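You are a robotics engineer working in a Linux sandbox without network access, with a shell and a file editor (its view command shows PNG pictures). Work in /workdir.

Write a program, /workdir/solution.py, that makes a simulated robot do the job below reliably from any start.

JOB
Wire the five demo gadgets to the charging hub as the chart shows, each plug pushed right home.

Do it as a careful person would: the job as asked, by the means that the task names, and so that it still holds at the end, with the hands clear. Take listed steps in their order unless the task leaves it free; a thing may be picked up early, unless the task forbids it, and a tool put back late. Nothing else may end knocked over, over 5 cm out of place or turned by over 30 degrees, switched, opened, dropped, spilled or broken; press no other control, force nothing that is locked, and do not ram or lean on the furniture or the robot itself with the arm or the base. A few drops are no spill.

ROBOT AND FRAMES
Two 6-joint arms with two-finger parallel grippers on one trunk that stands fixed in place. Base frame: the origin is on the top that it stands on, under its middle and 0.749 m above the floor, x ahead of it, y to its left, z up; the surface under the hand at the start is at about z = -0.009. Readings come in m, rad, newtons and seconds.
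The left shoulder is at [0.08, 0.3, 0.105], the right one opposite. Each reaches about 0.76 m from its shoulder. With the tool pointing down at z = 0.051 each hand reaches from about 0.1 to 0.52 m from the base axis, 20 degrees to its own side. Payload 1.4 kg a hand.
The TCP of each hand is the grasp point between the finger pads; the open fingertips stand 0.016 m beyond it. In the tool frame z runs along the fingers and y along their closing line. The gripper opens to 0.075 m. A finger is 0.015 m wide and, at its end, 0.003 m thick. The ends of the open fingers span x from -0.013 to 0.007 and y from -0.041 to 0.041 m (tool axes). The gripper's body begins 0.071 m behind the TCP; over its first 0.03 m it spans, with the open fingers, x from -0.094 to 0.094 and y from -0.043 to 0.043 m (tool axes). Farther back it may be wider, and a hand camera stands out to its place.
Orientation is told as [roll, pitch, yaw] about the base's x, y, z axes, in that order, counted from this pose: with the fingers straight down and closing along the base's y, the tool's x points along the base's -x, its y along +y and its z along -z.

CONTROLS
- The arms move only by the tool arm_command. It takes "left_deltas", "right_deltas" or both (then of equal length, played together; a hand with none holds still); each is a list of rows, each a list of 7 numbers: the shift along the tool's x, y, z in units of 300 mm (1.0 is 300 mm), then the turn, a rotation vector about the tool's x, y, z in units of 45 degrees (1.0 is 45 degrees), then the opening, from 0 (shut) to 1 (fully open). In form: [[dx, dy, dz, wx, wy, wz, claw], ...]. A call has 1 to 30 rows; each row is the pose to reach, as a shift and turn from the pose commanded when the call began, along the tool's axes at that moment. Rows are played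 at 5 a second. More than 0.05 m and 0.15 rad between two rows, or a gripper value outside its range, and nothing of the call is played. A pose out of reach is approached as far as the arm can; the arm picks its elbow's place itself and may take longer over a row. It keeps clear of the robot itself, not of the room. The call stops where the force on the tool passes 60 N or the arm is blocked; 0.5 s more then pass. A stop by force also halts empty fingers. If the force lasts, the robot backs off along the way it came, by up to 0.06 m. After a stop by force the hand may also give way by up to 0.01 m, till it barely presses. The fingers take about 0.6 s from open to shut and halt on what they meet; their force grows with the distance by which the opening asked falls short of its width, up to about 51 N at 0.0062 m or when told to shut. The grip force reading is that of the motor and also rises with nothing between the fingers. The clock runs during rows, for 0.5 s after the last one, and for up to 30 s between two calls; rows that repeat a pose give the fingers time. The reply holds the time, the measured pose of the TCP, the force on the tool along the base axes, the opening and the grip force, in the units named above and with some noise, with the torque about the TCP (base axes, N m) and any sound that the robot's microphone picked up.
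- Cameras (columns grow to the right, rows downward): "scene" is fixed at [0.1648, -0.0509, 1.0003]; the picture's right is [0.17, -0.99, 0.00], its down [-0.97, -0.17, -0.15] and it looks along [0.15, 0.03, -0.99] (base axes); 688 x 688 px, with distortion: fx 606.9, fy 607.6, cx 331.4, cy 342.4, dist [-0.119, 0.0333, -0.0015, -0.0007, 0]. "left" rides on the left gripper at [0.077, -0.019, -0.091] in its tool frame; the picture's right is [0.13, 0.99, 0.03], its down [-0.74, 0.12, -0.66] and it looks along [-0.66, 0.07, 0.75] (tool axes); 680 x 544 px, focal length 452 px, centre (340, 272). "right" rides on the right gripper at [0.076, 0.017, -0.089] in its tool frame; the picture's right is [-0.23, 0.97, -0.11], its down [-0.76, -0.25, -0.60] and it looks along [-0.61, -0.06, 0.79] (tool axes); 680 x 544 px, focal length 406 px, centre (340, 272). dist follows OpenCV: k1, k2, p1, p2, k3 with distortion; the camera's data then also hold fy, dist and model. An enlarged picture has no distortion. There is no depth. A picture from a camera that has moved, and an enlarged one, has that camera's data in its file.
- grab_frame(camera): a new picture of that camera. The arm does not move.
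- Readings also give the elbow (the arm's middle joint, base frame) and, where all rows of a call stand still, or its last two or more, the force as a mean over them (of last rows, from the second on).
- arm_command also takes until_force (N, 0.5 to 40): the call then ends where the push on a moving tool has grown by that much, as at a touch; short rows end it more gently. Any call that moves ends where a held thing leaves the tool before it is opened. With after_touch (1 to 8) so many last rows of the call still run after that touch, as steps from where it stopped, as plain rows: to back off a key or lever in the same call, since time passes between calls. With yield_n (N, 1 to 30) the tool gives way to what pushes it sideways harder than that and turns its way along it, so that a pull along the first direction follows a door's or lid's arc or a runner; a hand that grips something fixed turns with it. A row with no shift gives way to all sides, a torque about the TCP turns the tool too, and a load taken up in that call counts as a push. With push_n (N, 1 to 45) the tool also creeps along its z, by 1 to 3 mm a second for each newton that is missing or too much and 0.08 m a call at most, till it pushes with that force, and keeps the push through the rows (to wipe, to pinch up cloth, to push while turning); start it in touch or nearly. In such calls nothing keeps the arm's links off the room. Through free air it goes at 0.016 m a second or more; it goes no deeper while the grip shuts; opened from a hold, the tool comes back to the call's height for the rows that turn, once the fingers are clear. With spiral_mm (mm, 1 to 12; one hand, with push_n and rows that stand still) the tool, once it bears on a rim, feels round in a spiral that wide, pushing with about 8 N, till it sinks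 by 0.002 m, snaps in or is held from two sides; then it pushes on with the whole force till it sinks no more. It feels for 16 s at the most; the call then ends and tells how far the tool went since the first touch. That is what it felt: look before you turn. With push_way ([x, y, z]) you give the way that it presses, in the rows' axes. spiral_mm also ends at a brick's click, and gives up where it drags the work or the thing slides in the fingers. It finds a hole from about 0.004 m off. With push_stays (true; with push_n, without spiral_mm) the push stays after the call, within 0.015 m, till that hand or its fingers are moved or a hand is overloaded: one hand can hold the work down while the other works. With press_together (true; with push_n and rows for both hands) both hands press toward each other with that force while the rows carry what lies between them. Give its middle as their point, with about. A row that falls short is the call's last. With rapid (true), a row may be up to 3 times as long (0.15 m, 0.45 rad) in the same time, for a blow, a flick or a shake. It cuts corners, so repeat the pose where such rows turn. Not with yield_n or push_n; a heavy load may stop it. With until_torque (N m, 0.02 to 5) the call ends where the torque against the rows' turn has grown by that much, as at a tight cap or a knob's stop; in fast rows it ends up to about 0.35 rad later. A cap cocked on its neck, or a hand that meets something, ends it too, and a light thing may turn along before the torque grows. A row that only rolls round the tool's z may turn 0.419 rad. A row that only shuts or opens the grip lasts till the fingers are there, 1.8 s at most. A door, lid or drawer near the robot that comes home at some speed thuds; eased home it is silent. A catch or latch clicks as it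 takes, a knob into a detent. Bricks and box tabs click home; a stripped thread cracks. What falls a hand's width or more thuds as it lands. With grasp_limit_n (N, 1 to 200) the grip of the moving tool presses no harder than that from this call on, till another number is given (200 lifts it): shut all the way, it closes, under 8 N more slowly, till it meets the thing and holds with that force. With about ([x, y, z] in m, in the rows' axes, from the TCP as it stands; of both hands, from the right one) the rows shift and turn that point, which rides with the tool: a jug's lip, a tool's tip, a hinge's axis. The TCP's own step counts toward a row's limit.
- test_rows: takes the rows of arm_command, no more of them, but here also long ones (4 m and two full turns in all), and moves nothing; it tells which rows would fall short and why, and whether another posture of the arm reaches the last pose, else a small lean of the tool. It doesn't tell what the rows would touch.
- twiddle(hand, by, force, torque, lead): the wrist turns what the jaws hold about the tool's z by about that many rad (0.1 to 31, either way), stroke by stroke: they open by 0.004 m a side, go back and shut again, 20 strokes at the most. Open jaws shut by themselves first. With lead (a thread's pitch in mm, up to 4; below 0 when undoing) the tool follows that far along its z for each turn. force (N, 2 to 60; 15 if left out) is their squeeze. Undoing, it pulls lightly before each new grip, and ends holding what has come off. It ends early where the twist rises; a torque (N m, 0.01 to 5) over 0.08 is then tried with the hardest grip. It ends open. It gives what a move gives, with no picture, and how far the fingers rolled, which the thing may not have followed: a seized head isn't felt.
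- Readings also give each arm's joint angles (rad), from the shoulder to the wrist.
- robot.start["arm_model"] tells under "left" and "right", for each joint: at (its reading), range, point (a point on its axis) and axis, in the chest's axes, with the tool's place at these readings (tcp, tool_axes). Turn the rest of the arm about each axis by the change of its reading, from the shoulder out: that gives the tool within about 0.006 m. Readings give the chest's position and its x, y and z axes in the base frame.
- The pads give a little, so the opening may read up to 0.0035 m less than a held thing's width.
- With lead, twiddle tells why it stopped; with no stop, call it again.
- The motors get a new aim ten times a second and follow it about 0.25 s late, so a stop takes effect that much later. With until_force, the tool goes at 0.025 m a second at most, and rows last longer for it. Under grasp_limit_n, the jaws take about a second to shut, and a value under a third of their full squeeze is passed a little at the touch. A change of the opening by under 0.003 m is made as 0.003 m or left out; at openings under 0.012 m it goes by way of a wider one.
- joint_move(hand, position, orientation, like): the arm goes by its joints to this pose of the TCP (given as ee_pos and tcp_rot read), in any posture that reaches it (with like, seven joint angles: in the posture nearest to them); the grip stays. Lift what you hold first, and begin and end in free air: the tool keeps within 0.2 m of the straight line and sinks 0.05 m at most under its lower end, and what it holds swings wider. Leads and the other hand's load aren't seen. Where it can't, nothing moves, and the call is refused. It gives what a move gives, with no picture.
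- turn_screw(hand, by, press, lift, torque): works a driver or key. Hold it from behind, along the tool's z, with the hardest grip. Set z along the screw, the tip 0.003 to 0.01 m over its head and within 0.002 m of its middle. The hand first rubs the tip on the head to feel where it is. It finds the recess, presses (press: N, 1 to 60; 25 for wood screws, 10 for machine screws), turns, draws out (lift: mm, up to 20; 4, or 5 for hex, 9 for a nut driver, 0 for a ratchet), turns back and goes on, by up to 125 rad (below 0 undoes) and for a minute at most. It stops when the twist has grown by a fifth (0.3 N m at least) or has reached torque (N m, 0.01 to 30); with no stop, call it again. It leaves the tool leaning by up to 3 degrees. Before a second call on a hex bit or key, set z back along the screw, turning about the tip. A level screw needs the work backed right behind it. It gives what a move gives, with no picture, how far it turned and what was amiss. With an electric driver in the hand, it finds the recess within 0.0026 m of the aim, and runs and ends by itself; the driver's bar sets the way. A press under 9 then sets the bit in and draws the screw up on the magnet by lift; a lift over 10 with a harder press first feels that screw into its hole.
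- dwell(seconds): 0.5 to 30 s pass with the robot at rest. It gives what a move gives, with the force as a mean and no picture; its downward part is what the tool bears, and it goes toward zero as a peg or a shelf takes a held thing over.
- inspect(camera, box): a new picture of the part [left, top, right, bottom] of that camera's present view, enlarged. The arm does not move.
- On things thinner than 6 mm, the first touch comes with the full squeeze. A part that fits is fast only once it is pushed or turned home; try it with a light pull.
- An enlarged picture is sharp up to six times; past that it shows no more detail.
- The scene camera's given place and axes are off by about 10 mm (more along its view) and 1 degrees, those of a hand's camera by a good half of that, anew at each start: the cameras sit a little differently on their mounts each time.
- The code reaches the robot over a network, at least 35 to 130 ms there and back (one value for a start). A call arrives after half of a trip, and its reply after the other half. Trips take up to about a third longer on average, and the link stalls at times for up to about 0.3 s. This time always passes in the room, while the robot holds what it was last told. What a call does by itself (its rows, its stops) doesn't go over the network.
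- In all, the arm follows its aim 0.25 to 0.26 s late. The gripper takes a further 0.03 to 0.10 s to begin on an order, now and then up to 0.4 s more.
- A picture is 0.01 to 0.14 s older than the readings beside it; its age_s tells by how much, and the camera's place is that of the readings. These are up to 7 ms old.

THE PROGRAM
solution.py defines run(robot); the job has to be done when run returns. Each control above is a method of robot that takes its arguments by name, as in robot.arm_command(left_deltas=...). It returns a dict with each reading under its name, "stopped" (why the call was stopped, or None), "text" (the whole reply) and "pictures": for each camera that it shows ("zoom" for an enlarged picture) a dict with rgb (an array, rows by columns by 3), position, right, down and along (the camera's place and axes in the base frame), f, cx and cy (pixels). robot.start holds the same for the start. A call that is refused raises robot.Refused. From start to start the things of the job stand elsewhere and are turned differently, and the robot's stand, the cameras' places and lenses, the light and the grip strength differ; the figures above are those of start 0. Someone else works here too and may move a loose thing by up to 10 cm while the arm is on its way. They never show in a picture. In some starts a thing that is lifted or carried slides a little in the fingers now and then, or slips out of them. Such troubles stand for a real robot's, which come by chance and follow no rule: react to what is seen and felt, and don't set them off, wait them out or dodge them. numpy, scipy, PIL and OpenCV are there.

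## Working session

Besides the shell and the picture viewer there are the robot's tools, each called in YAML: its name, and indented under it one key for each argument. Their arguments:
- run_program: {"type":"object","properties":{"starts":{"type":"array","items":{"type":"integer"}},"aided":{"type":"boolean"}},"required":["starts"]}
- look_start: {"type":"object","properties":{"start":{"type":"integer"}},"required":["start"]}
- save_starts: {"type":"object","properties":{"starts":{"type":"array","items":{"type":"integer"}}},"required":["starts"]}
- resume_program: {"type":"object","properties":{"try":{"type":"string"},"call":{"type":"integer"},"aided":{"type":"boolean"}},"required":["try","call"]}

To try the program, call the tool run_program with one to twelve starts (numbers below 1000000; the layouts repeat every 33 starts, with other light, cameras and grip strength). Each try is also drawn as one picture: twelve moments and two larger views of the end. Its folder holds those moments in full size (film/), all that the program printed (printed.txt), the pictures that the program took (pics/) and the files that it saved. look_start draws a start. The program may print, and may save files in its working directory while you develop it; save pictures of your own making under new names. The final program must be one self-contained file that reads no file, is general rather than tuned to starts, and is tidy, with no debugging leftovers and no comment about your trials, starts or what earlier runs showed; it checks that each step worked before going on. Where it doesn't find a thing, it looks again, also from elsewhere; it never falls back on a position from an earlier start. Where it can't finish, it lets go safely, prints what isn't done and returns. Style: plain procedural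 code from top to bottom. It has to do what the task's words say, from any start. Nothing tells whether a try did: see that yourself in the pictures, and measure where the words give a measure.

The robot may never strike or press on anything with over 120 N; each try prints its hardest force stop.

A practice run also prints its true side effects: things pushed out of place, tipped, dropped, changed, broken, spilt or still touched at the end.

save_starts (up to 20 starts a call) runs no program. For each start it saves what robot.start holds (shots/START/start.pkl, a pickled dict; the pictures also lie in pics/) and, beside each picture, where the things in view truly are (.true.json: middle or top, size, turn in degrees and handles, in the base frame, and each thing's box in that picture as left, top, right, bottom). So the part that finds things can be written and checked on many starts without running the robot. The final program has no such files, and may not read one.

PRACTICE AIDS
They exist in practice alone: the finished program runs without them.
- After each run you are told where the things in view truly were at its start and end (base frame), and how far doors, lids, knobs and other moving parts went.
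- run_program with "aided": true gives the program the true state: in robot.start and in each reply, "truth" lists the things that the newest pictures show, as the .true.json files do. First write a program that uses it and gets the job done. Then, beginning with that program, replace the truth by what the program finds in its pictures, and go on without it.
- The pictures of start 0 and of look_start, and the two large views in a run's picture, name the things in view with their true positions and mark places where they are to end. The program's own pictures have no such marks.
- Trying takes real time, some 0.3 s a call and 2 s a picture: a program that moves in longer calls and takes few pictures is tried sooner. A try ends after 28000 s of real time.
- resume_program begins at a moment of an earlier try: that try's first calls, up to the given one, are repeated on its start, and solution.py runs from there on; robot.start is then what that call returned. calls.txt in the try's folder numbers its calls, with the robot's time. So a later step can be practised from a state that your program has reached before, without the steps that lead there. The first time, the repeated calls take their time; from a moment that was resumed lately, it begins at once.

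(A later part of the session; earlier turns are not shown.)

```bash
cd /workdir && cat src/a_head.py src/j_plan.py
```

```text
"""Wire the demo gadgets to the charging hub as the chart shows."""
import itertools

import cv2
import numpy as np
from scipy import ndimage, optimize
from scipy.spatial import KDTree
from scipy.spatial.transform import Rotation

MM = 0.001
DEG = np.pi / 180
UP = np.array([0.0, 0.0, 1.0])
FINGERS_DOWN = np.diag([-1.0, 1.0, -1.0])
FULL_OPENING = 0.075
FINGER_HEEL = np.array([6.0, 0.0, 16.0]) * MM      # the fingertips' corner on the camera's side (tool axes)
FINGERTIP = np.array([2.5, 0.0, 13.6]) * MM        # where their outline ends in that camera's view
FINGERTIP_THICKNESS = 2.5 * MM
JOINT_STIFFNESS = np.array([80.0, 80.0, 80.0, 80.0, 10.0, 10.0, 10.0])     # N m / rad
JOINT_SPREAD = np.array([1.2, 1.5, 0.0, 1.5, 2.5, 2.0, 2.5]) * DEG         # how far off their readings may be
CALIBRATION_SPREAD = np.r_[JOINT_SPREAD, JOINT_SPREAD, 0.005, DEG, 0.015, 0.015, 0.02]     # arms, table, camera above
USUAL_LAG = np.array([3.0, 0.0, 2.5]) * MM         # of a hand that moves ahead

# Usual proportions of the plugs and their sockets; the scale of each kind is measured in the grip.
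# A plug's sizes: its body's length, width, height and edge radius, and the length of its metal.
PLUG_SIZE = {"large": np.array([26.3, 16.0, 8.07, 2.38, 8.6]) * MM,
             "small": np.array([27.05, 13.0, 8.25, 2.39, 6.6]) * MM,
             "round": np.array([26.8, 11.0, 10.95, 2.5, 9.1]) * MM}
SOCKET_SIZE = {"large": np.array([13.0, 5.6]) * MM, "small": np.array([9.5, 3.7]) * MM,
               "round": np.array([6.7, 6.7]) * MM}
PORT_PITCH = 0.043
PORT_HEIGHT = 0.019
HUB_HEIGHT = 0.036
GADGET_SOCKET = np.array([0.066, 0.105, 0.065])    # behind the hub's face, from one to the next, over the table
FAR_ASIDE = 3.5 * PORT_PITCH
LABEL = np.array([-0.008, 0.0, -0.022])            # a gadget's label, from its socket
CHART = np.array([0.2, 0.0, 0.21])                 # where to look for the chart, from the hub
TABLE_MAP = np.moveaxis(np.mgrid[560:20:-1, 480:-480:-1, 2:3][..., 0], 0, -1) * MM
VIEWPOINTS = ((0.2, -0.1, -70, 15), (0.18, 0.0, 40, 3), (0.16, 0.12, 0, 5), (0.18, 0.14, -82, 5),
              (0.23, 0.32, -50, 5))                # of the left hand: x, y, heading and tilt in degrees
CARRY_HEIGHT = 0.095
HEEL_BEHIND = {"large": 5.5 * MM, "small": 10 * MM, "round": 7 * MM}       # the middle of a plug's body
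PLUGGING_TILTS = {"large": (36, 29, 42), "small": (43,), "round": (40,)}   # degrees, the best first
TILT_AT_TALL_GADGET = np.array([10, 32]) * MM, np.array([50, 40]) * DEG    # by the heel's distance from its face
FIT_REACHES = (5, 4, 3, 2, 1.2, 0.7, 0.5)                                  # mm, round by round
FINGER_PLAY = 0.008
PAD_GIVE = 0.001
SCALE_SPREAD = {"large": 0.03, "small": 0.005, "round": 0.05}
LEAD_LENGTH = 0.335                                # from plug to plug
CORD_REACH = 0.225
CORD_ROUND_CORNER = 0.33                           # its length, were its bend drawn out to a sharp corner
TRIAL_HEIGHTS = ((0,), (0, 0.9, -0.9), (0, 1.7, -1.7))     # mm over the socket as seen, after each sighting
SWAYS = (0.5, 1, 0.3, -0.5, -1, -0.3, 1, 2, 0.6, -1, -2, -0.6, 0)      # N
PUSHES = (19, 24, 29, 35)                                               # N
MOST_TURNS = 14

# The hand as balls (tool x, y, z and radius), and what it has to keep out of as boxes (lowest and highest corner).
FINGER_BALLS = np.array([[5, 1.5, 15, 2], [-6, 1.5, 15, 2], [3, 3, 2, 3], [-18, 3, 2, 3], [2, 4, -10, 4],
                         [-28, 4, -10, 4], [0, 6, -24, 7], [-40, 6, -24, 7], [-3, 9, -38, 9], [-53, 9, -38, 9],
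                         [-6, 13, -58, 13], [-80, 13, -58, 13]]) * MM
HAND_BALLS = np.array([[x, y, -88, 18] for x in (-78, -44, -10) for y in (-28, 28)]
                      + [[30, 0, -100, 18], [60, 0, -105, 18], [-44, 0, -120, 40]]) * MM
STAND_BOXES = [([-0.02, -0.02, -1], [0.02, 0.02, 1]), ([-0.045, -0.045, -1], [0.05, 0.045, 0.04]),    # camera pole
               ([-1, 0.19, -1], [0.105, 0.41, 0.02]), ([-1, 0.25, -1], [0.13, 0.35, 0.15]),           # own base
               ([-1, -0.41, -1], [0.105, -0.19, 0.02]), ([-1, -1, -1], [0.11, -0.22, 0.45])]          # other arm
RIG_BOXES = [([0.058, -0.27, -1], [1, 0.27, 0.05]), ([0.064, -0.25, -1], [1, 0.25, 0.19]),             # riser, gadgets
             ([0.16, -0.36, -1], [1, 0.36, 1])]                                                        # chart


# ---------------------------------------------------------------- geometry

def turn(vector):
    return Rotation.from_rotvec(vector).as_matrix()


def turn_vector(matrix):
    return Rotation.from_matrix(matrix).as_rotvec()


def wrap(angle):
    return (angle + np.pi) % (2 * np.pi) - np.pi


def unit(vector):
    return vector / np.linalg.norm(vector, axis=-1, keepdims=True)


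def heading_of(way):
    return np.arctan2(way[1], way[0])


def attitude(heading, tilt):
    """Tool axes with the fingers closing level and leaning ahead along the heading."""
    return turn(UP * heading) @ turn([0.0, -tilt, 0.0]) @ FINGERS_DOWN


def chain(first, second):
    """Product of two poses, each a place and a rotation."""
    return first[0] + first[1] @ second[0], first[1] @ second[1]


def inverse(pose):
    return -pose[1].T @ pose[0], pose[1].T
# ---------------------------------------------------------------- keeping track of the plugs

def plug_size(world, kind):
    return PLUG_SIZE[kind] * world["scale"][kind]


def note_scale(world, kind, scale, spread):
    """Weigh a new measure of a kind of plug's scale against what is known of it."""
    world["scale weight"][kind] += spread ** -2
    world["scale"][kind] += (scale - world["scale"][kind]) * spread ** -2 / world["scale weight"][kind]


def socket_place(world, job):
    return world["rig"]["origin"] + world["rig"]["axes"] @ job["socket"]


def in_rig(world, points):
    return (points - world["rig"]["origin"]) @ world["rig"]["axes"]


def other_end(world, job):
    return next(other for other in world["jobs"] if other["lead"] == job["lead"] and other is not job)


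def note_failure(job, way):
    job["misses"].append((job["plug"]["centre"], way))


def failures(job, centre, way=None):
    """How often the job's plug, lying here, has failed in this way or in any."""
    return sum(way in (tried, None) and np.linalg.norm(place - centre) < 0.025 for place, tried in job["misses"])


def lying(world, centre, heading):
    return np.r_[centre[:2], world["table"] + 0.004], turn(UP * heading)


def doubt(world, job, plug):
    """How ill this plug, or None for a hidden one, suits the job."""
    if plug is None:
        return 2.6
    if job["done"]:
        return np.linalg.norm((plug["centre"] - socket_place(world, job))[:2]) / 0.012 - 1
    misfit = abs(plug["width"] - plug_size(world, job["kind"])[1]) / 0.005
    strayed = np.linalg.norm(plug["centre"] - job["plug"]["centre"]) / 0.15 if job["plug"] else 0
    misfit = min(misfit, 0.7) * np.interp(plug["score"], [1.35, 1.6], [0.2, 1])
    return misfit + min(strayed, 0.25) + 2.5 * (1.75 - plug["score"]) + 0.9 * failures(job, plug["centre"], "not there")


def pair_doubt(world, ends, pair):
    """The doubt of a lead's two plugs, less for each whose cord is seen to run to the other."""
    joined = sum(np.linalg.norm(a["cord"][-1] - b["centre"]) < 0.02 for a, b in (pair, pair[::-1]) if a and b)
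    return doubt(world, ends[0], pair[0]) + doubt(world, ends[1], pair[1]) - 0.4 * joined


def note_plugs(world, layers, eye):
    """Add the plugs in these table maps to those seen of each lead, and give each job its own."""
    for lead, (plugs, own) in enumerate(zip(world["plugs"], layers)):
        others, known = np.clip(layers.sum(0) - own, 0, 1), [plug for plug in plugs if plug["score"] > 1.4]
        plugs += [new for new in find_plugs(own, others, eye)[:4]
                  if all(np.linalg.norm(new["centre"] - plug["centre"]) > 0.08 for plug in known)]
        ends = [job for job in world["jobs"] if job["lead"] == lead]
        pairs = [(a, b) for a in plugs + [None] for b in plugs + [None]
                 if not a or not b or np.linalg.norm(a["centre"] - b["centre"]) > 0.025]
        pair = min(pairs, key=lambda pair: pair_doubt(world, ends, pair))
        if not any(pair):
            cord = longest_cord(world["layers"][lead], world["layers"].sum(0) - world["layers"][lead])
            if len(cord) > 20:
                pair = min(itertools.permutations((hidden_plug(cord), None)), key=lambda pair: pair_doubt(world, ends, pair))
        for job, plug, other in zip(ends, pair, pair[::-1]):
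            job["plug"] = hidden_plug(other["cord"][::-1]) if not plug and other and len(other["cord"]) > 15 else plug


def seated_share(world, job, tiles):
    """How much of a plug's body shows, from above, at the job's socket."""
    area = patch(socket_place(world, job), world["rig"]["heading"], np.arange(-80, 41), np.arange(-60, 61))
    mask = colour_masks(mosaic(tiles, area), [world["hues"][job["lead"]]])[0]
    return cv2.blur(mask, (8, 22))[60:74, 52:69].max()


def look_from_above(world):
    """Find the leads and their plugs as they lie now, and check those that are plugged in."""
    for arm in world["arms"]:
        park(world, arm)
    area = TABLE_MAP[::10, 30:-30:10]
    area = area[in_rig(world, area)[..., 0] < 0.1]
    tiles = take_tiles(world, area, 0.8 * MM)
    popped = any("pop" in arm["heard"] for arm in world["arms"])
    for job in world["jobs"]:
        if job["done"] and seated_share(world, job, tiles) < 0.8: print("SEAT", job["name"], seated_share(world, job, tiles), popped)  # DEV
        job["done"] = job["done"] and seated_share(world, job, tiles) > (0.6 if popped else 0.3)
    for arm in world["arms"]:
        arm["heard"] = ""
    world["layers"], world["plugs"] = lead_layers(tiles, world["rig"], world["hues"]), [[] for _ in world["hues"]]
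    note_plugs(world, world["layers"], tiles[0]["position"])
    dump("table", dict({k: v for k, v in world.items() if k not in ("robot", "arms", "view", "layers")}, tiles=tiles, truth=dict(world["robot"].truth)))  # DEV


def look_with_hands(world):
    """Search the table with the hands' cameras, for plugs that can't be seen from above."""
    for arm in world["arms"]:
        for picture in table_views(world, arm):
            note_plugs(world, lead_layers([picture], world["rig"], world["hues"]), picture["position"])


# ---------------------------------------------------------------- choosing the next step

def clutter(world, job, pose, behind, ahead, aside):
    """Share of the table round a place that other leads cover, finished ones twice; the distances are in mm."""
    area = patch(pose[0], heading_of(pose[1][:, 0]), np.arange(-behind, ahead + 1, 2), np.arange(-aside, aside + 1, 2))
    leads = [*range(len(world["layers"])), *finished_leads(world)]
    return sum(read_map(world["layers"][lead], area).mean() for lead in leads if lead != job["lead"])


def lies_under(world, job, lead, first=0):
    """Whether that lead lies across the job's cord, from this point of the cord on."""
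    cord = job["plug"]["cord"][first:]
    points = np.linspace(cord[:-1], cord[1:], 5, endpoint=False).reshape(-1, 3)
    across = np.tile(np.cross(UP, np.diff(cord, axis=0)), (5, 1)) * 0.3
    own = np.max([read_map(world["layers"][job["lead"]], points + side * across) for side in (-1, 0, 1)], 0)
    return np.sum((own < 0.5) & (read_map(world["layers"][lead], points) > 0.5)) > 1


def its_turn(world, job):
    """A lead's hub end goes in first, unless it has to be drawn far out, gadget end ahead."""
    other = other_end(world, job)
    if other["done"] or other["turns"] >= MOST_TURNS:
        return True
    hub, gadget = (job, other) if job["kind"] == "large" else (other, job)
    if hub["plug"] and gadget["plug"] and abs(gadget["socket"][1]) > FAR_ASIDE:
        ahead = in_rig(world, gadget["plug"]["centre"]) - in_rig(world, hub["plug"]["centre"])
        return job is (gadget if ahead[1] * gadget["socket"][1] > 0 else hub)
    return job is hub


def finished_leads(world):
    return {job["lead"] for job in world["jobs"] if job["done"] and other_end(world, job)["done"]}


def span(world, lead):
    """How far right and left a lead's two sockets are."""
    return sorted(job["socket"][1] for job in world["jobs"] if job["lead"] == lead)


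def link_cost(world, lead, other):
    """Two leads that hang linked pull at each other the more, the farther apart their sockets are."""
    (low, high), (other_low, other_high) = span(world, lead), span(world, other)
    return 0.7 + max(other_low - high, low - other_high, 0) / 0.04


def fence_cost(world, job, point):
    """The cost of lifting the job's plug from here through the loops of finished leads."""
    behind = patch(point, world["rig"]["heading"], np.arange(-140, 0), [-8, 0, 8])
    return sum(link_cost(world, job["lead"], lead) for lead in finished_leads(world)
               if np.median(read_map(world["layers"][lead], behind).max(0)) > 0.5)


def hemmed_in(world, job):
    """Whether the plug lies in a loop, or so near the sockets that leads plugged in there would bury it."""
    if not job["plug"] or job["turns"] > 3:
        return False
    u, v, _ = in_rig(world, job["plug"]["centre"])
    return (u > -0.055 and abs(v) < 0.28) or fence_cost(world, job, job["plug"]["centre"]) > 1


def burying_cost(world, job):
    """The cost of beginning a lead whose loop would come to lie on other plugs at the side of the hub."""
    outer = max(span(world, job["lead"]), key=abs)
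    if abs(outer) < FAR_ASIDE or other_end(world, job)["done"]:
        return 0
    loose = [in_rig(world, end["plug"]["centre"]) for end in world["jobs"]
             if end["lead"] != job["lead"] and end["plug"] and not end["done"]]
    return (0, 2.5, 3.5)[min(sum(u > -0.15 and v * np.sign(outer) > 0.1 for u, v, _ in loose), 2)]


def awkwardness(world, job):
    """Low for a plug that can be taken now without linking two leads, burying one or hanging a cord over a free port."""
    plug, other = job["plug"], other_end(world, job)
    if plug is None:
        return 20 + job["turns"]
    if not its_turn(world, job):
        return -3.2
    cost = 8 * clutter(world, job, lying(world, plug["centre"], plug["heading"]), 24, 16, 10) - other["done"]
    cost += burying_cost(world, job) + (-1.5 if 0 < job["turns"] < 4 else 0.3 * job["turns"])
    low, high = span(world, job["lead"])
    for end in world["jobs"]:
        if end["lead"] == job["lead"] or end["lead"] in finished_leads(world):
            continue
        if end["kind"] == "large" and lies_under(world, job, end["lead"]):
            cost += link_cost(world, job["lead"], end["lead"])
        if end["kind"] == "large" and job["kind"] != "large" and not end["done"]:
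            cost += np.interp(end["socket"][1], [low - 0.07, low, high, high + 0.01], [0, 1.5, 1.5, 0])
            cost += 2 * (abs(end["socket"][1] - job["socket"][1]) < 0.025)
    u, v, _ = in_rig(world, plug["cord"]).T
    cost += np.interp(np.min(np.maximum(np.abs(v) - 0.12, 0) - u), [-0.01, 0.01, 0.2], [-1.5, 0, 2])
    loose = [in_rig(world, end["plug"]["centre"]) for end in (job, other) if end["plug"] and not end["done"]]
    return cost - 1.5 * any(u > -0.1 and abs(v) < 0.13 for u, v, _ in loose) - 3 * hemmed_in(world, job)


def grip_pose(kind, tilt, reverse=False):
    """The hand's pose on a plug, in the plug's frame."""
    R = attitude(np.pi * reverse, tilt)
    return np.array([HEEL_BEHIND[kind] * (2 * reverse - 1), 0, -PLUG_SIZE[kind][2] / 2]) - R @ FINGER_HEEL, R


def hover_pose(pose):
    """From here the hand's camera sees what the hand is about to take."""
    return pose[0] + 0.045 * UP, pose[1] @ turn([0, 10 * DEG, 0])


def strain(world, arm, pose):
    """How near a grasp comes to the joints' limits and to obstacles; infinite if it can't be made."""
    poses = [pose, hover_pose(pose), raised(pose), raised(hover_pose(pose))]
    margin = min(joint_margin(arm, *each) for each in poses)
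    if margin < 0.1:
        return np.inf
    room = np.min(clearance(world, arm, poses, 0.022) - [0.002, 0.008, 0.015, 0.015])
    return np.inf if room < 0 else 3 * max(0.35 - margin, 0) + 80 * max(0.012 - room, 0)


def plugging_grips(world, job):
    """The arms and grips that can bring the job's plug to its socket, each with a cost."""
    rig, grips = world["rig"], []
    for arm in world["arms"]:
        for rank, tilt in enumerate(PLUGGING_TILTS[job["kind"]]):
            grip = grip_pose(job["kind"], tilt * DEG)
            poses = [chain((socket_place(world, job) + rig["axes"] @ offset, rig["axes"]), grip)
                     for offset in ([0.02, 0, 0.02], [-0.06, -0.03 * arm["side"], 0.02])]
            margin = min(joint_margin(arm, *pose) for pose in poses + [raised(poses[1])])
            grips.append((margin, 0.3 * (rank > 0) + 3 * max(0.45 - margin, 0), arm, grip))
    least = min(0.2, max(grip[0] for grip in grips))
    return [grip[1:] for grip in grips if grip[0] >= least]


def cord_reaches(world, job, point, used):
    """Whether the cord, less this much of it, reaches from its other end to the point."""
    other = other_end(world, job)
    anchor = socket_place(world, other) - 0.05 * world["rig"]["axes"][:, 0]
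    return not other["done"] or np.linalg.norm(point - anchor) < CORD_REACH - used


def cord_pull(world, job, centre):
    """The heading to which its stiff cord turns a plug that is laid here, and a cost for slack or twist in the cord."""
    rig, plug, other = world["rig"], job["plug"], other_end(world, job)
    if not other["done"]:
        way = centre - plug["cord"][:21][-1]
        return heading_of(way), 8 * max(0.11 - np.linalg.norm(way), 0)
    tail = socket_place(world, other) - 0.035 * rig["axes"][:, 0]
    (u, v, _), side = (centre - tail) @ rig["axes"], (plug["centre"] - tail) @ rig["axes"][:, 1]
    corner = (CORD_ROUND_CORNER ** 2 - u * u - v * v) / (2 * (CORD_ROUND_CORNER + u))
    twist = 20 * min(abs(side), 0.06) * (side * v < 0)
    return rig["heading"] + np.arctan2(v, u + corner), 6 * max(0.16 - np.hypot(u, v), 0) + twist


def laying_places(world, job):
    """Poses in which the plug could be laid down for a better grip, each with a cost, the cheapest first."""
    rig, plug, anchored, places = world["rig"], job["plug"], other_end(world, job)["done"], []
    for centre in patch(rig["origin"], rig["heading"], np.arange(-75, -230, -25), np.arange(-275, 276, 25)).reshape(-1, 3):
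        natural, cost = cord_pull(world, job, centre)
        cost += 3 * np.linalg.norm(centre - plug["centre"]) + 0.4 * failures(job, centre) + fence_cost(world, job, centre)
        cost += 1.5 * max(abs(wrap(natural - plug["heading"])) - 1.7, 0)
        for heading in rig["heading"] + np.arange(-120, 121, 20) * DEG:
            pose, bend = lying(world, centre, heading), abs(wrap(heading - natural))
            if centre[0] > 0.13 and bend < 1.4 and cord_reaches(world, job, pose[0] - 0.035 * pose[1][:, 0], 0.025):
                crowded = 15 * clutter(world, job, pose, 30, 26, 20) + 3 * clutter(world, job, pose, 130, -30, 16)
                places.append((cost + crowded + max(1.2 * (bend - 0.25) if anchored else 0.7 * (bend - 0.45), 0), pose))
    places.sort(key=lambda place: place[0])
    grips = plugging_grips(world, job)
    limit = 0.8 + min(cost for cost, _, _ in grips)

    def handy(p, R):
        return any(all(cost + strain(world, arm, chain((p, R @ turn(UP * off)), grip)) < limit for off in (-0.3, 0.3))
                   for cost, arm, grip in grips)

    if not its_turn(world, job):
        return [(cost, pose) for cost, pose in places if in_rig(world, pose[0])[0] < -0.09]
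    chosen = []
    for cost, (p, R) in itertools.islice((place for place in places if handy(*place[1])), 120):
        # A cord that is fast at its other end turns the plug part of the way back.
        further = np.clip(0.7 * wrap(heading_of(R[:, 0]) - plug["heading"]), -0.6, 0.6) * anchored
        chosen.append((cost, (p, turn(UP * further) @ R)))
    return chosen + [(3 + cost, pose) for cost, pose in places[::3] if np.linalg.norm(pose[0] - plug["centre"]) > 0.06]


def tugging_places(world, job, spot, length):
    """Poses to which the cord, held so far from the plug, could be drawn to free it; with costs, the cheapest first."""
    centre, places = job["plug"]["centre"], []
    for angle, distance in itertools.product(np.arange(-80, 81, 20) * DEG, (0.04, 0.07, 0.11, 0.16)):
        heading = heading_of(centre - spot[0]) + angle
        landing, end = (lying(world, centre - far * turn(UP * heading)[:, 0], heading) for far in (distance, distance + length))
        u, v, _ = in_rig(world, landing[0])
        astray = max(u + 0.08, 0) + max(0.15 - landing[0][0], 0) + max(abs(v) - 0.22, 0)
        if end[0][0] > 0.08 and abs(in_rig(world, end[0])[1]) < 0.3 and cord_reaches(world, job, end[0], length - 0.03):
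            cost = 0.3 * abs(angle) + 2 * distance + 20 * astray + 12 * clutter(world, job, landing, 40, 20, 16)
            places.append((cost + 1.5 * fence_cost(world, job, landing[0]), (end[0], spot[1])))
    return sorted(places, key=lambda place: place[0])


def laying_pose(world, arm, places, grip):
    """The first of the places that the hand reaches with this grip: its cost and the hand's pose."""
    poses = ((cost, chain(place, grip)) for cost, place in places)
    return next((choice for choice in poses if strain(world, arm, choice[1]) < 0.7), (np.inf, None))


def holds_on(world, job):
    """Where the lead can be gripped to move the job's plug: each a cost, the action, the spot and how far off it is."""
    other, cord = other_end(world, job), job["plug"]["cord"]
    for end, cost, action, length in ((job, 0, "shift", 0), (other, 1.5, "drag", LEAD_LENGTH)):
        if not end["done"] and end["plug"] and end["plug"]["score"]:
            pose = lying(world, end["plug"]["centre"], end["plug"]["heading"])
            yield cost + 25 * clutter(world, job, pose, 24, 16, 9) + fence_cost(world, job, pose[0]), action, pose, length
    for k in range(3, min(len(cord) - 2, 55), 3):
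        spot = lying(world, cord[k], heading_of(cord[k - 2] - cord[k + 2]))
        if read_map(world["layers"][job["lead"]], cord[k - 1:k + 2]).mean() > 0.4:
            cost = 1.3 + 0.03 * k + 15 * clutter(world, job, spot, 10, 10, 9) + fence_cost(world, job, spot[0])
            cost += 1.5 * sum(lies_under(world, job, lead, k) for lead in finished_leads(world))
            yield cost + 30 * max(0.13 - spot[0][0], 0), "tug", spot, 0.02 + 0.005 * k


def ways_to_take(world, job):
    """Each way to take the job's plug: its cost, the action, the arm, the grip, where it grips and how far down the cord."""
    plug, kind = job["plug"], job["kind"]
    rolled = failures(job, plug["centre"], "rolled") > 0 or plug["width"] < 0.8 * plug_size(world, kind)[1]
    for cost, action, (p, R), length in holds_on(world, job):
        if action == "shift" and its_turn(world, job):
            for extra, arm, grip in plugging_grips(world, job):
                yield cost + extra + 2.5 * rolled, "plug in", arm, grip, (p, R), 0
        for tilt, reverse, roll in itertools.product((0, 20, 38), (False, True), (0, 12, -12, 21, -21)):
            extra = 1 + 0.1 * reverse + 0.006 * tilt + 0.03 * abs(roll) * (1 + (action == "tug"))
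            extra += 2 * (tilt > 20 and (action == "tug" or (action == "shift" and rolled)))
            for arm in world["arms"]:
                yield cost + extra, action, arm, grip_pose(kind, tilt * DEG, reverse), (p, R @ turn([roll * DEG, 0, 0])), length


def plan_step(world, job):
    """The best way to take the plug: straight to its socket, or to a better place by its body or its cord."""
    best, places = {"cost": np.inf}, {}
    for cost, action, arm, grip, spot, length in sorted(ways_to_take(world, job), key=lambda way: way[0]):
        if cost >= best["cost"]:
            break
        step, poses = {"action": action, "arm": arm, "grip": grip, "spot": spot}, [chain(spot, grip)]
        cost += strain(world, arm, poses[0]) + 0.8 * failures(job, job["plug"]["centre"], action + arm["name"])
        if action != "plug in" and cost < best["cost"]:
            if length not in places:
                places[length] = tugging_places(world, job, spot, length) if length else laying_places(world, job)
            extra, step["lay"] = laying_pose(world, arm, places[length], grip)
            cost, poses, step["places"] = cost + 0.6 * extra, poses + [step["lay"]], places[length]
        if cost < best["cost"] and all(within_reach(world, arm, pose) for pose in poses):
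            best = dict(step, cost=cost)
    return best if best["cost"] < np.inf else None
```

```bash
cd /workdir && cat src/k_act.py
```

```text
# ---------------------------------------------------------------- taking and laying down

def set_fingers(arm, opening):
    play(arm, [arm["aim"]] * 3, opening)


def roll_of(pose):
    return np.arctan2(pose[1][2, 1], pose[1][2, 2])


def grasp_pose(step, pose):
    """The hand's pose on a plug that lies so, following its slope and roll as far as the table and the plan allow."""
    roll, slope, heading = Rotation.from_matrix(pose[1]).as_euler("xyz")
    planned = roll_of(step["spot"])
    roll = planned if abs(planned) > DEG else np.clip(roll, -22 * DEG, 22 * DEG) * (abs(roll) < 62 * DEG)
    R = Rotation.from_euler("xyz", [roll, np.clip(slope, -3 * DEG, 10 * DEG), heading]).as_matrix()
    p, R = chain((pose[0], R), step["grip"])
    return p - step["arm"]["overreach"] * np.cross(R[:, 1], UP), R


def spot_plug(world, arm, job, expected):
    """Pose of the job's plug under the hovering hand; None if it isn't there."""
    picture = look(arm, expected[0], 1.5)
    masks = colour_masks(picture["rgb"], world["hues"], 0.13)
    spot = thickest_spot(picture, masks[job["lead"]], masks.sum(0) - masks[job["lead"]], expected[0], 0.045)
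    dump("spot", (picture, world["hues"], job, plug_size(world, job["kind"]), expected))  # DEV
    if spot is None:
        print("  no spot")  # DEV
        return None

    def best_fit(kind):
        best, spread = (None, None, 0), np.r_[0.02, 0.02, 0.01, np.array([12, 6, 15]) * DEG]
        for roll in (0, 30, -30) if kind == "round" else (0, 90, 45, -45):
            if best[2] < 0.78:
                R = expected[1] @ turn([roll * DEG, 0, 0])
                fit = fit_plug(picture, world["hues"][job["lead"]], plug_size(world, kind), (spot, R), (expected[0], R), spread)
                best = fit if fit[2] > best[2] * 1.12 else best
        return best

    own, other = best_fit(job["kind"]), other_end(world, job)
    rival = 0 if other["done"] else best_fit(other["kind"])[2]
    if own[2]: print("  spot", mm((own[0] - expected[0]) @ expected[1], 0), dg(turn_vector(expected[1].T @ own[1]), 0), own[2], rival)  # DEV
    return None if own[2] < 0.25 or rival > max(own[2] + 0.1, 0.78) else own[:2]


def across_width(world, arm, kind):
    """Whether the fingers have closed on a plug's width; a round one may be held by its edges too."""
    return -0.0015 < arm["gap"] + PAD_GIVE - plug_size(world, kind)[1] < (0.003 if kind == "round" else 0.0015)


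def unrolled(R):
    """A held plug's axes, rolled so that its width lies along the fingers' closing line."""
    return R @ turn([np.arctan2(R[1, 2], R[1, 1]), 0, 0])


def held_plug(world, arm, job, held):
    """Pose of the plug in the hand's frame, starting from where it was; None if the fingers don't hold it."""
    kind, size = job["kind"], plug_size(world, job["kind"])
    if not across_width(world, arm, kind):
        print("  gap wrong", mm(arm["gap"]))  # DEV
        return None
    picture = look(arm, place_of(arm, arm["lean"] @ FINGER_HEEL), 3.2)
    hand = picture["p"], picture["R"]
    by_edges = kind == "round" and arm["gap"] > size[1]
    start = chain(hand, (held[0], held[1] @ turn([45 * DEG * by_edges, 0, 0])))
    spread = np.r_[0.005, 0.002, 0.004, np.array([12 if kind == "round" else 5, 8, 3]) * DEG]
    *pose, agreement = fit_plug(picture, world["hues"][job["lead"]], size, start, start, spread, gripper_mask(picture, 0.001))
    dump("held", (picture, world["hues"][job["lead"]], size, start))  # DEV
    if agreement < 0.28:
        print("  held poor", agreement)  # DEV
        return None
    p, R = chain(inverse(hand), pose)
    eye, scale = arm["camera"]["position"] + arm["camera shift"], world["scale"][kind]
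    if abs(R[1, 2]) < 0.05:
        # Held flat, the plug lies midway between the fingers; where it seems to lie aside, its size is misjudged.
        note_scale(world, kind, scale * (1 + np.clip(p[1] / eye[1], -0.05, 0.05)), 0.3 * MM / abs(eye[1]))
    held = eye + (p - eye) * world["scale"][kind] / scale, unrolled(R) if kind == "round" else R
    print("  held", mm(heel_and_tilt(held)[0]), dg(turn_vector(R.T @ FINGERS_DOWN)), agreement, "gap", mm(arm["gap"]), round(world["scale"][kind], 3))  # DEV
    return held


def heel_and_tilt(held):
    """The fingers' heel in the frame of the plug that they hold, and how far they lean along it."""
    p, R = inverse(held)
    return p + R @ FINGER_HEEL, np.arctan2(R[0, 2], -R[2, 2])


def grip_error(held, grip):
    """How far the plug sits from where it should in the fingers; up to 1 is good."""
    (heel, tilt), (right_heel, right_tilt) = heel_and_tilt(held), heel_and_tilt(inverse(grip))
    along, _, up = heel - right_heel
    return max(along / 0.0035, -along / 0.004, up / 0.0022, abs(held[1][1, 2]) / 0.3,
               (right_tilt - tilt) / (8 * DEG), (tilt - right_tilt) / (46 * DEG - right_tilt))


def take_plug(world, job, step, pose):
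    """Close the fingers on the plug's body with their tips on the table. Returns its pose in the hand, or None."""
    arm, grip, exactly, kind = step["arm"], step["grip"], step["action"] == "plug in", job["kind"]
    for tolerance in (1, 1.3, np.inf):
        size, grasp = plug_size(world, kind), grasp_pose(step, pose)
        way = line(arm["aim"], grasp, 0.02) + [(grasp[0] - 0.008 * UP, grasp[1]), raised(grasp)]
        if min(joint_margin(arm, *each) for each in way) < 0.02 or not can_follow(arm, way):
            print("  out of reach")  # DEV
            note_failure(job, step["action"] + arm["name"])
            return None
        close_in(arm, grasp, size[1] + FINGER_PLAY)
        picture = look(arm, pose[0], 2.6)
        spread = np.r_[0.006, 0.006, 0.006, np.array([6, 3, 4]) * DEG]
        before = pose  # DEV
        *pose, agreement = fit_plug(picture, world["hues"][job["lead"]], size, pose, pose, spread, gripper_mask(picture, 0.001))
        print("  refit", mm((pose[0] - before[0]) @ before[1]), dg(turn_vector(before[1].T @ pose[1])), agreement); dump("refit", (picture, world["hues"][job["lead"]], size, before))  # DEV
        grasp = grasp_pose(step, pose)
        if agreement < 0.2 or joint_margin(arm, *grasp) < 0.02:
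            return None
        lower(arm, grasp, 0.0015)
        set_fingers(arm, 0)
        hand, held = (arm["p"], arm["R"]), chain(inverse(grasp), pose)
        if not exactly and 0.0055 < arm["gap"] < size[1] + 0.003:
            if not across_width(world, arm, kind): print("  gap odd", mm(arm["gap"]), dg(roll_of(pose)))  # DEV
            return held
        if across_width(world, arm, kind):
            move(arm, hand[0] + 0.03 * UP, step=0.012)
            held = held[0], unrolled(held[1])
            seen = held_plug(world, arm, job, held)
            if seen:
                arm["overreach"] += 0.5 * np.clip(heel_and_tilt(seen)[0][0] + HEEL_BEHIND[kind], -0.005, 0.005)
            if not seen or grip_error(seen, grip) < tolerance:
                return (seen or held) if across_width(world, arm, kind) else None
            lower(arm, hand, -0.001)
            pose = chain((arm["p"], arm["R"]), seen)
        elif abs(arm["gap"] + PAD_GIVE - size[2]) < 0.001:
            print("  gap edge")  # DEV
            note_failure(job, "rolled")
            return None
        else: print("  gap", mm(arm["gap"])); dump("badgap", look(arm, place_of(arm, FINGER_HEEL), 2.5))  # DEV
        set_fingers(arm, size[1] + FINGER_PLAY)
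    return None


def take_cord(world, arm, job, spot, grip):
    """Close the fingers on the job's cord near this spot."""
    picture = look(arm, spot[0], 1.5)
    across = np.arange(-35, 35.1, 0.5)
    area = patch(spot[0], heading_of(spot[1][:, 0]), np.arange(-4, 5), across)
    mask = colour_masks(picture["rgb"], [world["hues"][job["lead"]]])[0]
    cover = ndimage.gaussian_filter1d(sample(mask, project(picture, area)).mean(0), 3)
    best = np.argmax(cover - 0.005 * np.abs(across))
    print("  cord at", across[best], round(float(cover[best]), 2))  # DEV
    if cover[best] < 0.3:
        return False
    grasp = chain((area[4, best], spot[1]), grip)
    close_in(arm, grasp, 0.018)
    lower(arm, grasp, 0.02)
    set_fingers(arm, 0)
    print("  cord gap", mm(arm["gap"]))  # DEV
    return 0.0005 < arm["gap"] < 0.005


def let_go(arm):
    """Open the fingers a little and draw them back along their length."""
    set_fingers(arm, max(arm["gap"] + 0.01, 0.016))
    move(arm, arm["aim"][0] - 0.03 * arm["aim"][1][:, 2], step=0.01)


def lay_down(world, arm, pose, height):
    """Carry what the hand holds at this height to the pose, and leave it on the table."""
    if travel(world, arm, (pose[0] + 0.02 * UP, pose[1]), height=height):
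        lower(arm, pose, 0.02)
    let_go(arm)


def lay_plug(world, arm, pose, grip, height):
    """Lay a plug down from behind, so that its cord trails in line with it."""
    ahead = chain(pose, inverse(grip))[1][:, 0]
    starts = [(pose[0] - run * ahead + 0.03 * UP, pose[1]) for run in (0.07, 0.05, 0.03)]
    start = next((start for start in starts if strain(world, arm, start) < 0.7 and within_reach(world, arm, start)), None)
    if start:
        travel(world, arm, start, height=height)
    lay_down(world, arm, pose, 0.03 if start else height)


def lay_flat(world, job, step, held):
    """Lay the plug at its new place, with the hand rolled over so that the plug settles on a broad face."""
    arm, roll, rolls = step["arm"], roll_of(chain(step["grip"], held)), []
    if job["kind"] != "round" and not across_width(world, arm, job["kind"]):
        way = -np.sign(wrap(2 * roll)) * (-1) ** job["rollings"]
        job["rollings"] += 1
        rolls = [55 * way, 35 * way, -55 * way]
    for angle in rolls + [0]:
        grip = chain((np.zeros(3), turn([angle * DEG, 0, 0])), step["grip"])
        pose = laying_pose(world, arm, step["places"], grip)[1]
        if pose and (not angle or within_reach(world, arm, pose)):
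            print("  lay flat", angle)  # DEV
            return lay_plug(world, arm, pose, grip, 0.055)


def put_back(world, job, step):
    """Lay a plug that didn't go in where it can be taken again."""
    arm, grip = step["arm"], step["grip"]
    pose = laying_pose(world, arm, laying_places(world, job), grip)[1]
    lay_plug(world, arm, pose if pose and within_reach(world, arm, pose) else chain(step["spot"], grip), grip, CARRY_HEIGHT)


# ---------------------------------------------------------------- plugging in

def plugging_pose(world, arm, job, held, tip_place):
    """The tool's pose that holds the plug square to the sockets with its tip here, and that tip in the tool's frame.

    The hand leans back a little more where it would meet a tall gadget before the plug is home.
    """
    size, (heel, tilt) = plug_size(world, job["kind"]), heel_and_tilt(held)
    needed = np.interp(size[0] / 2 - heel[0], *TILT_AT_TALL_GADGET) * (job["kind"] == "small")
    axes = world["rig"]["axes"] @ turn([0, -np.clip(needed - tilt, 0, 3 * DEG), 0])
    tip = chain((np.zeros(3), arm["lean"]), chain(held, (np.array([size[0] / 2 + size[4], 0, 0]), np.eye(3))))
    return chain((tip_place, axes), inverse(tip)), tip[0]


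def sighting_offset(world, arm, job, held):
    """Where to set the plug's tip on the face so that the camera sees the socket over the plug, between the fingers."""
    size = plug_size(world, job["kind"])
    eye = (arm["camera"]["position"] + arm["camera shift"] - held[0]) @ held[1]
    notch = np.array([0, 0, (size[2] + SOCKET_SIZE[job["kind"]][1]) / 2 + 0.0018])
    stretch = (size[0] / 2 + size[4] - eye[0]) / (size[0] / 2 - np.array([0, 0.01, 0]) - eye[0])
    return world["rig"]["axes"] @ ((eye + (notch - eye) * stretch) * [0, -1, -1])


def pass_loops(world, arm, job):
    """Carry the plug round the finished loops that lie over its cord, so that it doesn't wrap them."""
    if any(lies_under(world, job, lead) and link_cost(world, job["lead"], lead) > 1 for lead in finished_leads(world)):
        rig = world["rig"]
        start = in_rig(world, arm["p"])[1]
        for v in (0.7 * start + 0.3 * job["socket"][1], 0.25 * start + 0.75 * np.clip(job["socket"][1], -0.1, 0.1)):
            p = np.maximum(rig["origin"] + rig["axes"] @ [-0.2, v, 0.05], [0.15, -1, -1])
            pose = p, attitude(heading_of(outward(arm, p)), 35 * DEG)
            if cord_reaches(world, job, p, -0.03) and strain(world, arm, pose) < 0.7 and within_reach(world, arm, pose):
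                print("  around")  # DEV
                travel(world, arm, pose, height=p[2])


def first_look(world, arm, job, held):
    """Hold the plug aside and find its socket. Returns the plug's pose in the hand, the socket and the camera's place."""
    rig, kind, aside = world["rig"], job["kind"], -np.sign(arm["camera"]["position"][1])
    expected, best = arm["origin"] + rig["axes"] @ job["socket"], (0.63, None, None)
    for offset in ([-35, 24 * aside, 13 if kind == "large" else 20], [-35, -26 * aside, 30], [-45, 10 * aside, 40],
                   [-30, 40 * aside, 25]):
        travel(world, arm, plugging_pose(world, arm, job, held, expected + rig["axes"] @ offset * MM)[0])
        take_lean(arm, rig)
        seen = held_plug(world, arm, job, held)
        if seen is None and arm["gap"] < 0.006:
            break
        picture = look(arm, expected, 3.5)
        socket, score = find_socket(picture, rig, kind, world["scale"][kind], expected, 0.017)
        print("  socket", mm((socket - expected) @ rig["axes"]), round(float(score), 2)); dump("first", (picture, rig, kind, world["scale"][kind], expected))  # DEV
        if score < 0.8:
            socket = on_face(rig, picture["position"], socket, expected)
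        confirmed = best[1] is not None and np.linalg.norm(((socket - best[1]) @ rig["axes"])[1:]) < 0.006
        best = max(best, (score, socket, picture["position"]), key=lambda sighting: sighting[0])
        if seen and (best[0] > 0.75 or confirmed):
            return (seen, *best[1:])
    return (seen, *best[1:]) if best[1] is not None else (None, None, None)


def sight_socket(world, arm, job, held, socket, eye):
    """Set the plug's tip on the face under the socket, and find the socket anew from there.

    None if something holds the hand back.
    """
    rig, kind = world["rig"], job["kind"]
    log = []  # DEV
    for _ in range(5):
        pose, tip = plugging_pose(world, arm, job, held, socket + sighting_offset(world, arm, job, held))
        error = poke(arm, pose, tip, rig["axes"][:, 0]) @ rig["axes"]
        socket = on_face(rig, eye, socket, place_of(arm, tip))
        log.append(mm(error))  # DEV
        if (np.abs(error) < [0.002, 0.0012, 0.0012]).all() or np.linalg.norm(error) > 0.025:
            break
    print("  sight", *log)  # DEV
    if np.linalg.norm(error) > 0.01:
        return None
    picture = look(arm, socket - 0.008 * UP, 3.2)
    p, R = chain((picture["p"], picture["R"]), held)
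    body = cv2.convexHull(project(picture, p + body_points(plug_size(world, kind)) @ R.T).astype(np.int32))
    hidden = cv2.fillConvexPoly(gripper_mask(picture, 0.0004), body, 1)
    seen, score = find_socket(picture, rig, kind, world["scale"][kind], socket, 0.006, hidden)
    print("  close", mm((seen - socket) @ rig["axes"]), round(float(score), 2)); dump("close", (picture, rig, kind, world["scale"][kind], socket, seen, held))  # DEV
    return seen if score > 0.56 else socket


def push_home(world, arm, job, held, target):
    """Set the plug's tip on the target, wiggle it in and push. Returns "home", "stuck" or "missed"."""
    axes = world["rig"]["axes"]
    inward, left, _ = axes.T
    pose, tip = plugging_pose(world, arm, job, held, target)

    def depth():
        return (place_of(arm, tip) - target) @ inward

    def push(*efforts):
        aims = []
        for ahead, aside, nod in efforts:
            R = turn(-left * nod * DEG) @ pose[1]
            resting = target + arm["lag"] + depth() * inward - R @ tip, R
            aims.append(wound_up(arm, resting, tip, ahead * inward + aside * left))
        play(arm, through([arm["aim"]] + aims))
        log.append((efforts[len(efforts) // 2][0], *mm((place_of(arm, tip) - target) @ axes)))  # DEV

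    log = []  # DEV
    for count in range(6):
        error = poke(arm, pose, tip, inward) @ axes
        log.append(mm(error))  # DEV
        if error[0] > 0.0012 or (np.abs(error[1:]) < np.array([1.0, 0.5]) * (1 + 0.15 * count) * MM).all():
            break
    print("  poke", *log); log = []  # DEV
    snaps, rim = arm["heard"].count("snap"), np.clip(error[0], -0.0008, 0) + 0.001
    push(*[(2, sway, 0) for sway in SWAYS], *[(force, 0, 0) for force in (5, 8, 11, 14, 14)])
    for force in PUSHES + (None,):
        push((6, 0, 0), (2, 0, 0))
        if arm["heard"].count("snap") > snaps or depth() < rim or force is None:
            break
        nod = 3 * (force > PUSHES[0])
        push((force / 2, 0, -nod), (force, 0, -nod), (force, 1.5, nod), (force, -1.5, nod), (PUSHES[0], 0, 0))
    outcome = "home" if arm["heard"].count("snap") > snaps else "stuck" if force is None else "missed"
    print("  push", outcome, *log, spy(world, arm, job, outcome))  # DEV
    push((0, 0, 0))
    for force in (6, 12, 18, 24):
        if outcome != "home" and depth() > rim - 0.0005:
            push((-force / 2, 0, 0), (-force, 1, 0), (-force, -1, 0), (-force, 0, 0))
            print("  pulled", mm(depth()))  # DEV
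    return outcome


def plug_in(world, arm, job, held, grip):
    """Bring the held plug to its socket and push it home."""
    arm["lag"] = world["rig"]["axes"] @ USUAL_LAG
    pass_loops(world, arm, job)
    for heights in TRIAL_HEIGHTS:
        held, socket, eye = first_look(world, arm, job, held)
        if not held or grip_error(held, grip) > 1.8:
            break
        socket = sight_socket(world, arm, job, held, socket, eye)
        if socket is None:
            break
        for height in heights:
            outcome = push_home(world, arm, job, held, socket + UP * height * MM)
            if outcome == "home":
                return True
            if outcome == "stuck":
                break
        move(arm, arm["p"] - 0.03 * world["rig"]["axes"][:, 0], arm["R"], 0.01)
    return False


def carry_out(world, job, step):
    """Do one planned step, and note where it failed."""
    arm, grip, action = step["arm"], step["grip"], step["action"]
    arm["lean"] = np.eye(3)
    note_failure(job, action + arm["name"])
    if not travel(world, arm, hover_pose(chain(step["spot"], grip)), 0.03):
        return
    if action == "tug":
        held = take_cord(world, arm, job, step["spot"], grip)
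    else:
        end = other_end(world, job) if action == "drag" else job
        pose = spot_plug(world, arm, end, step["spot"])
        if pose is None or (action == "plug in" and job["kind"] != "round" and abs(roll_of(pose)) > 38 * DEG):
            note_failure(end, "rolled" if pose else "not there")
            return
        held = take_plug(world, end, step, pose)
    if not held:
        let_go(arm)
    elif action in ("tug", "drag"):
        lay_down(world, arm, step["lay"], 0.035)
    elif action == "shift":
        lay_flat(world, job, step, held)
        job["misses"] = [miss for miss in job["misses"] if miss[1] != "rolled"]
    elif grip_error(held, grip) < 1.6 and plug_in(world, arm, job, held, grip):
        job["done"] = True
        let_go(arm)
    elif arm["gap"] > 0.005:
        put_back(world, job, step)
    elif arm["gap"] > 0.0005:
        move(arm, arm["p"] - world["rig"]["axes"][:, 0] * max(in_rig(world, arm["p"])[0] + 0.1, 0), step=0.02)
        let_go(arm)
```

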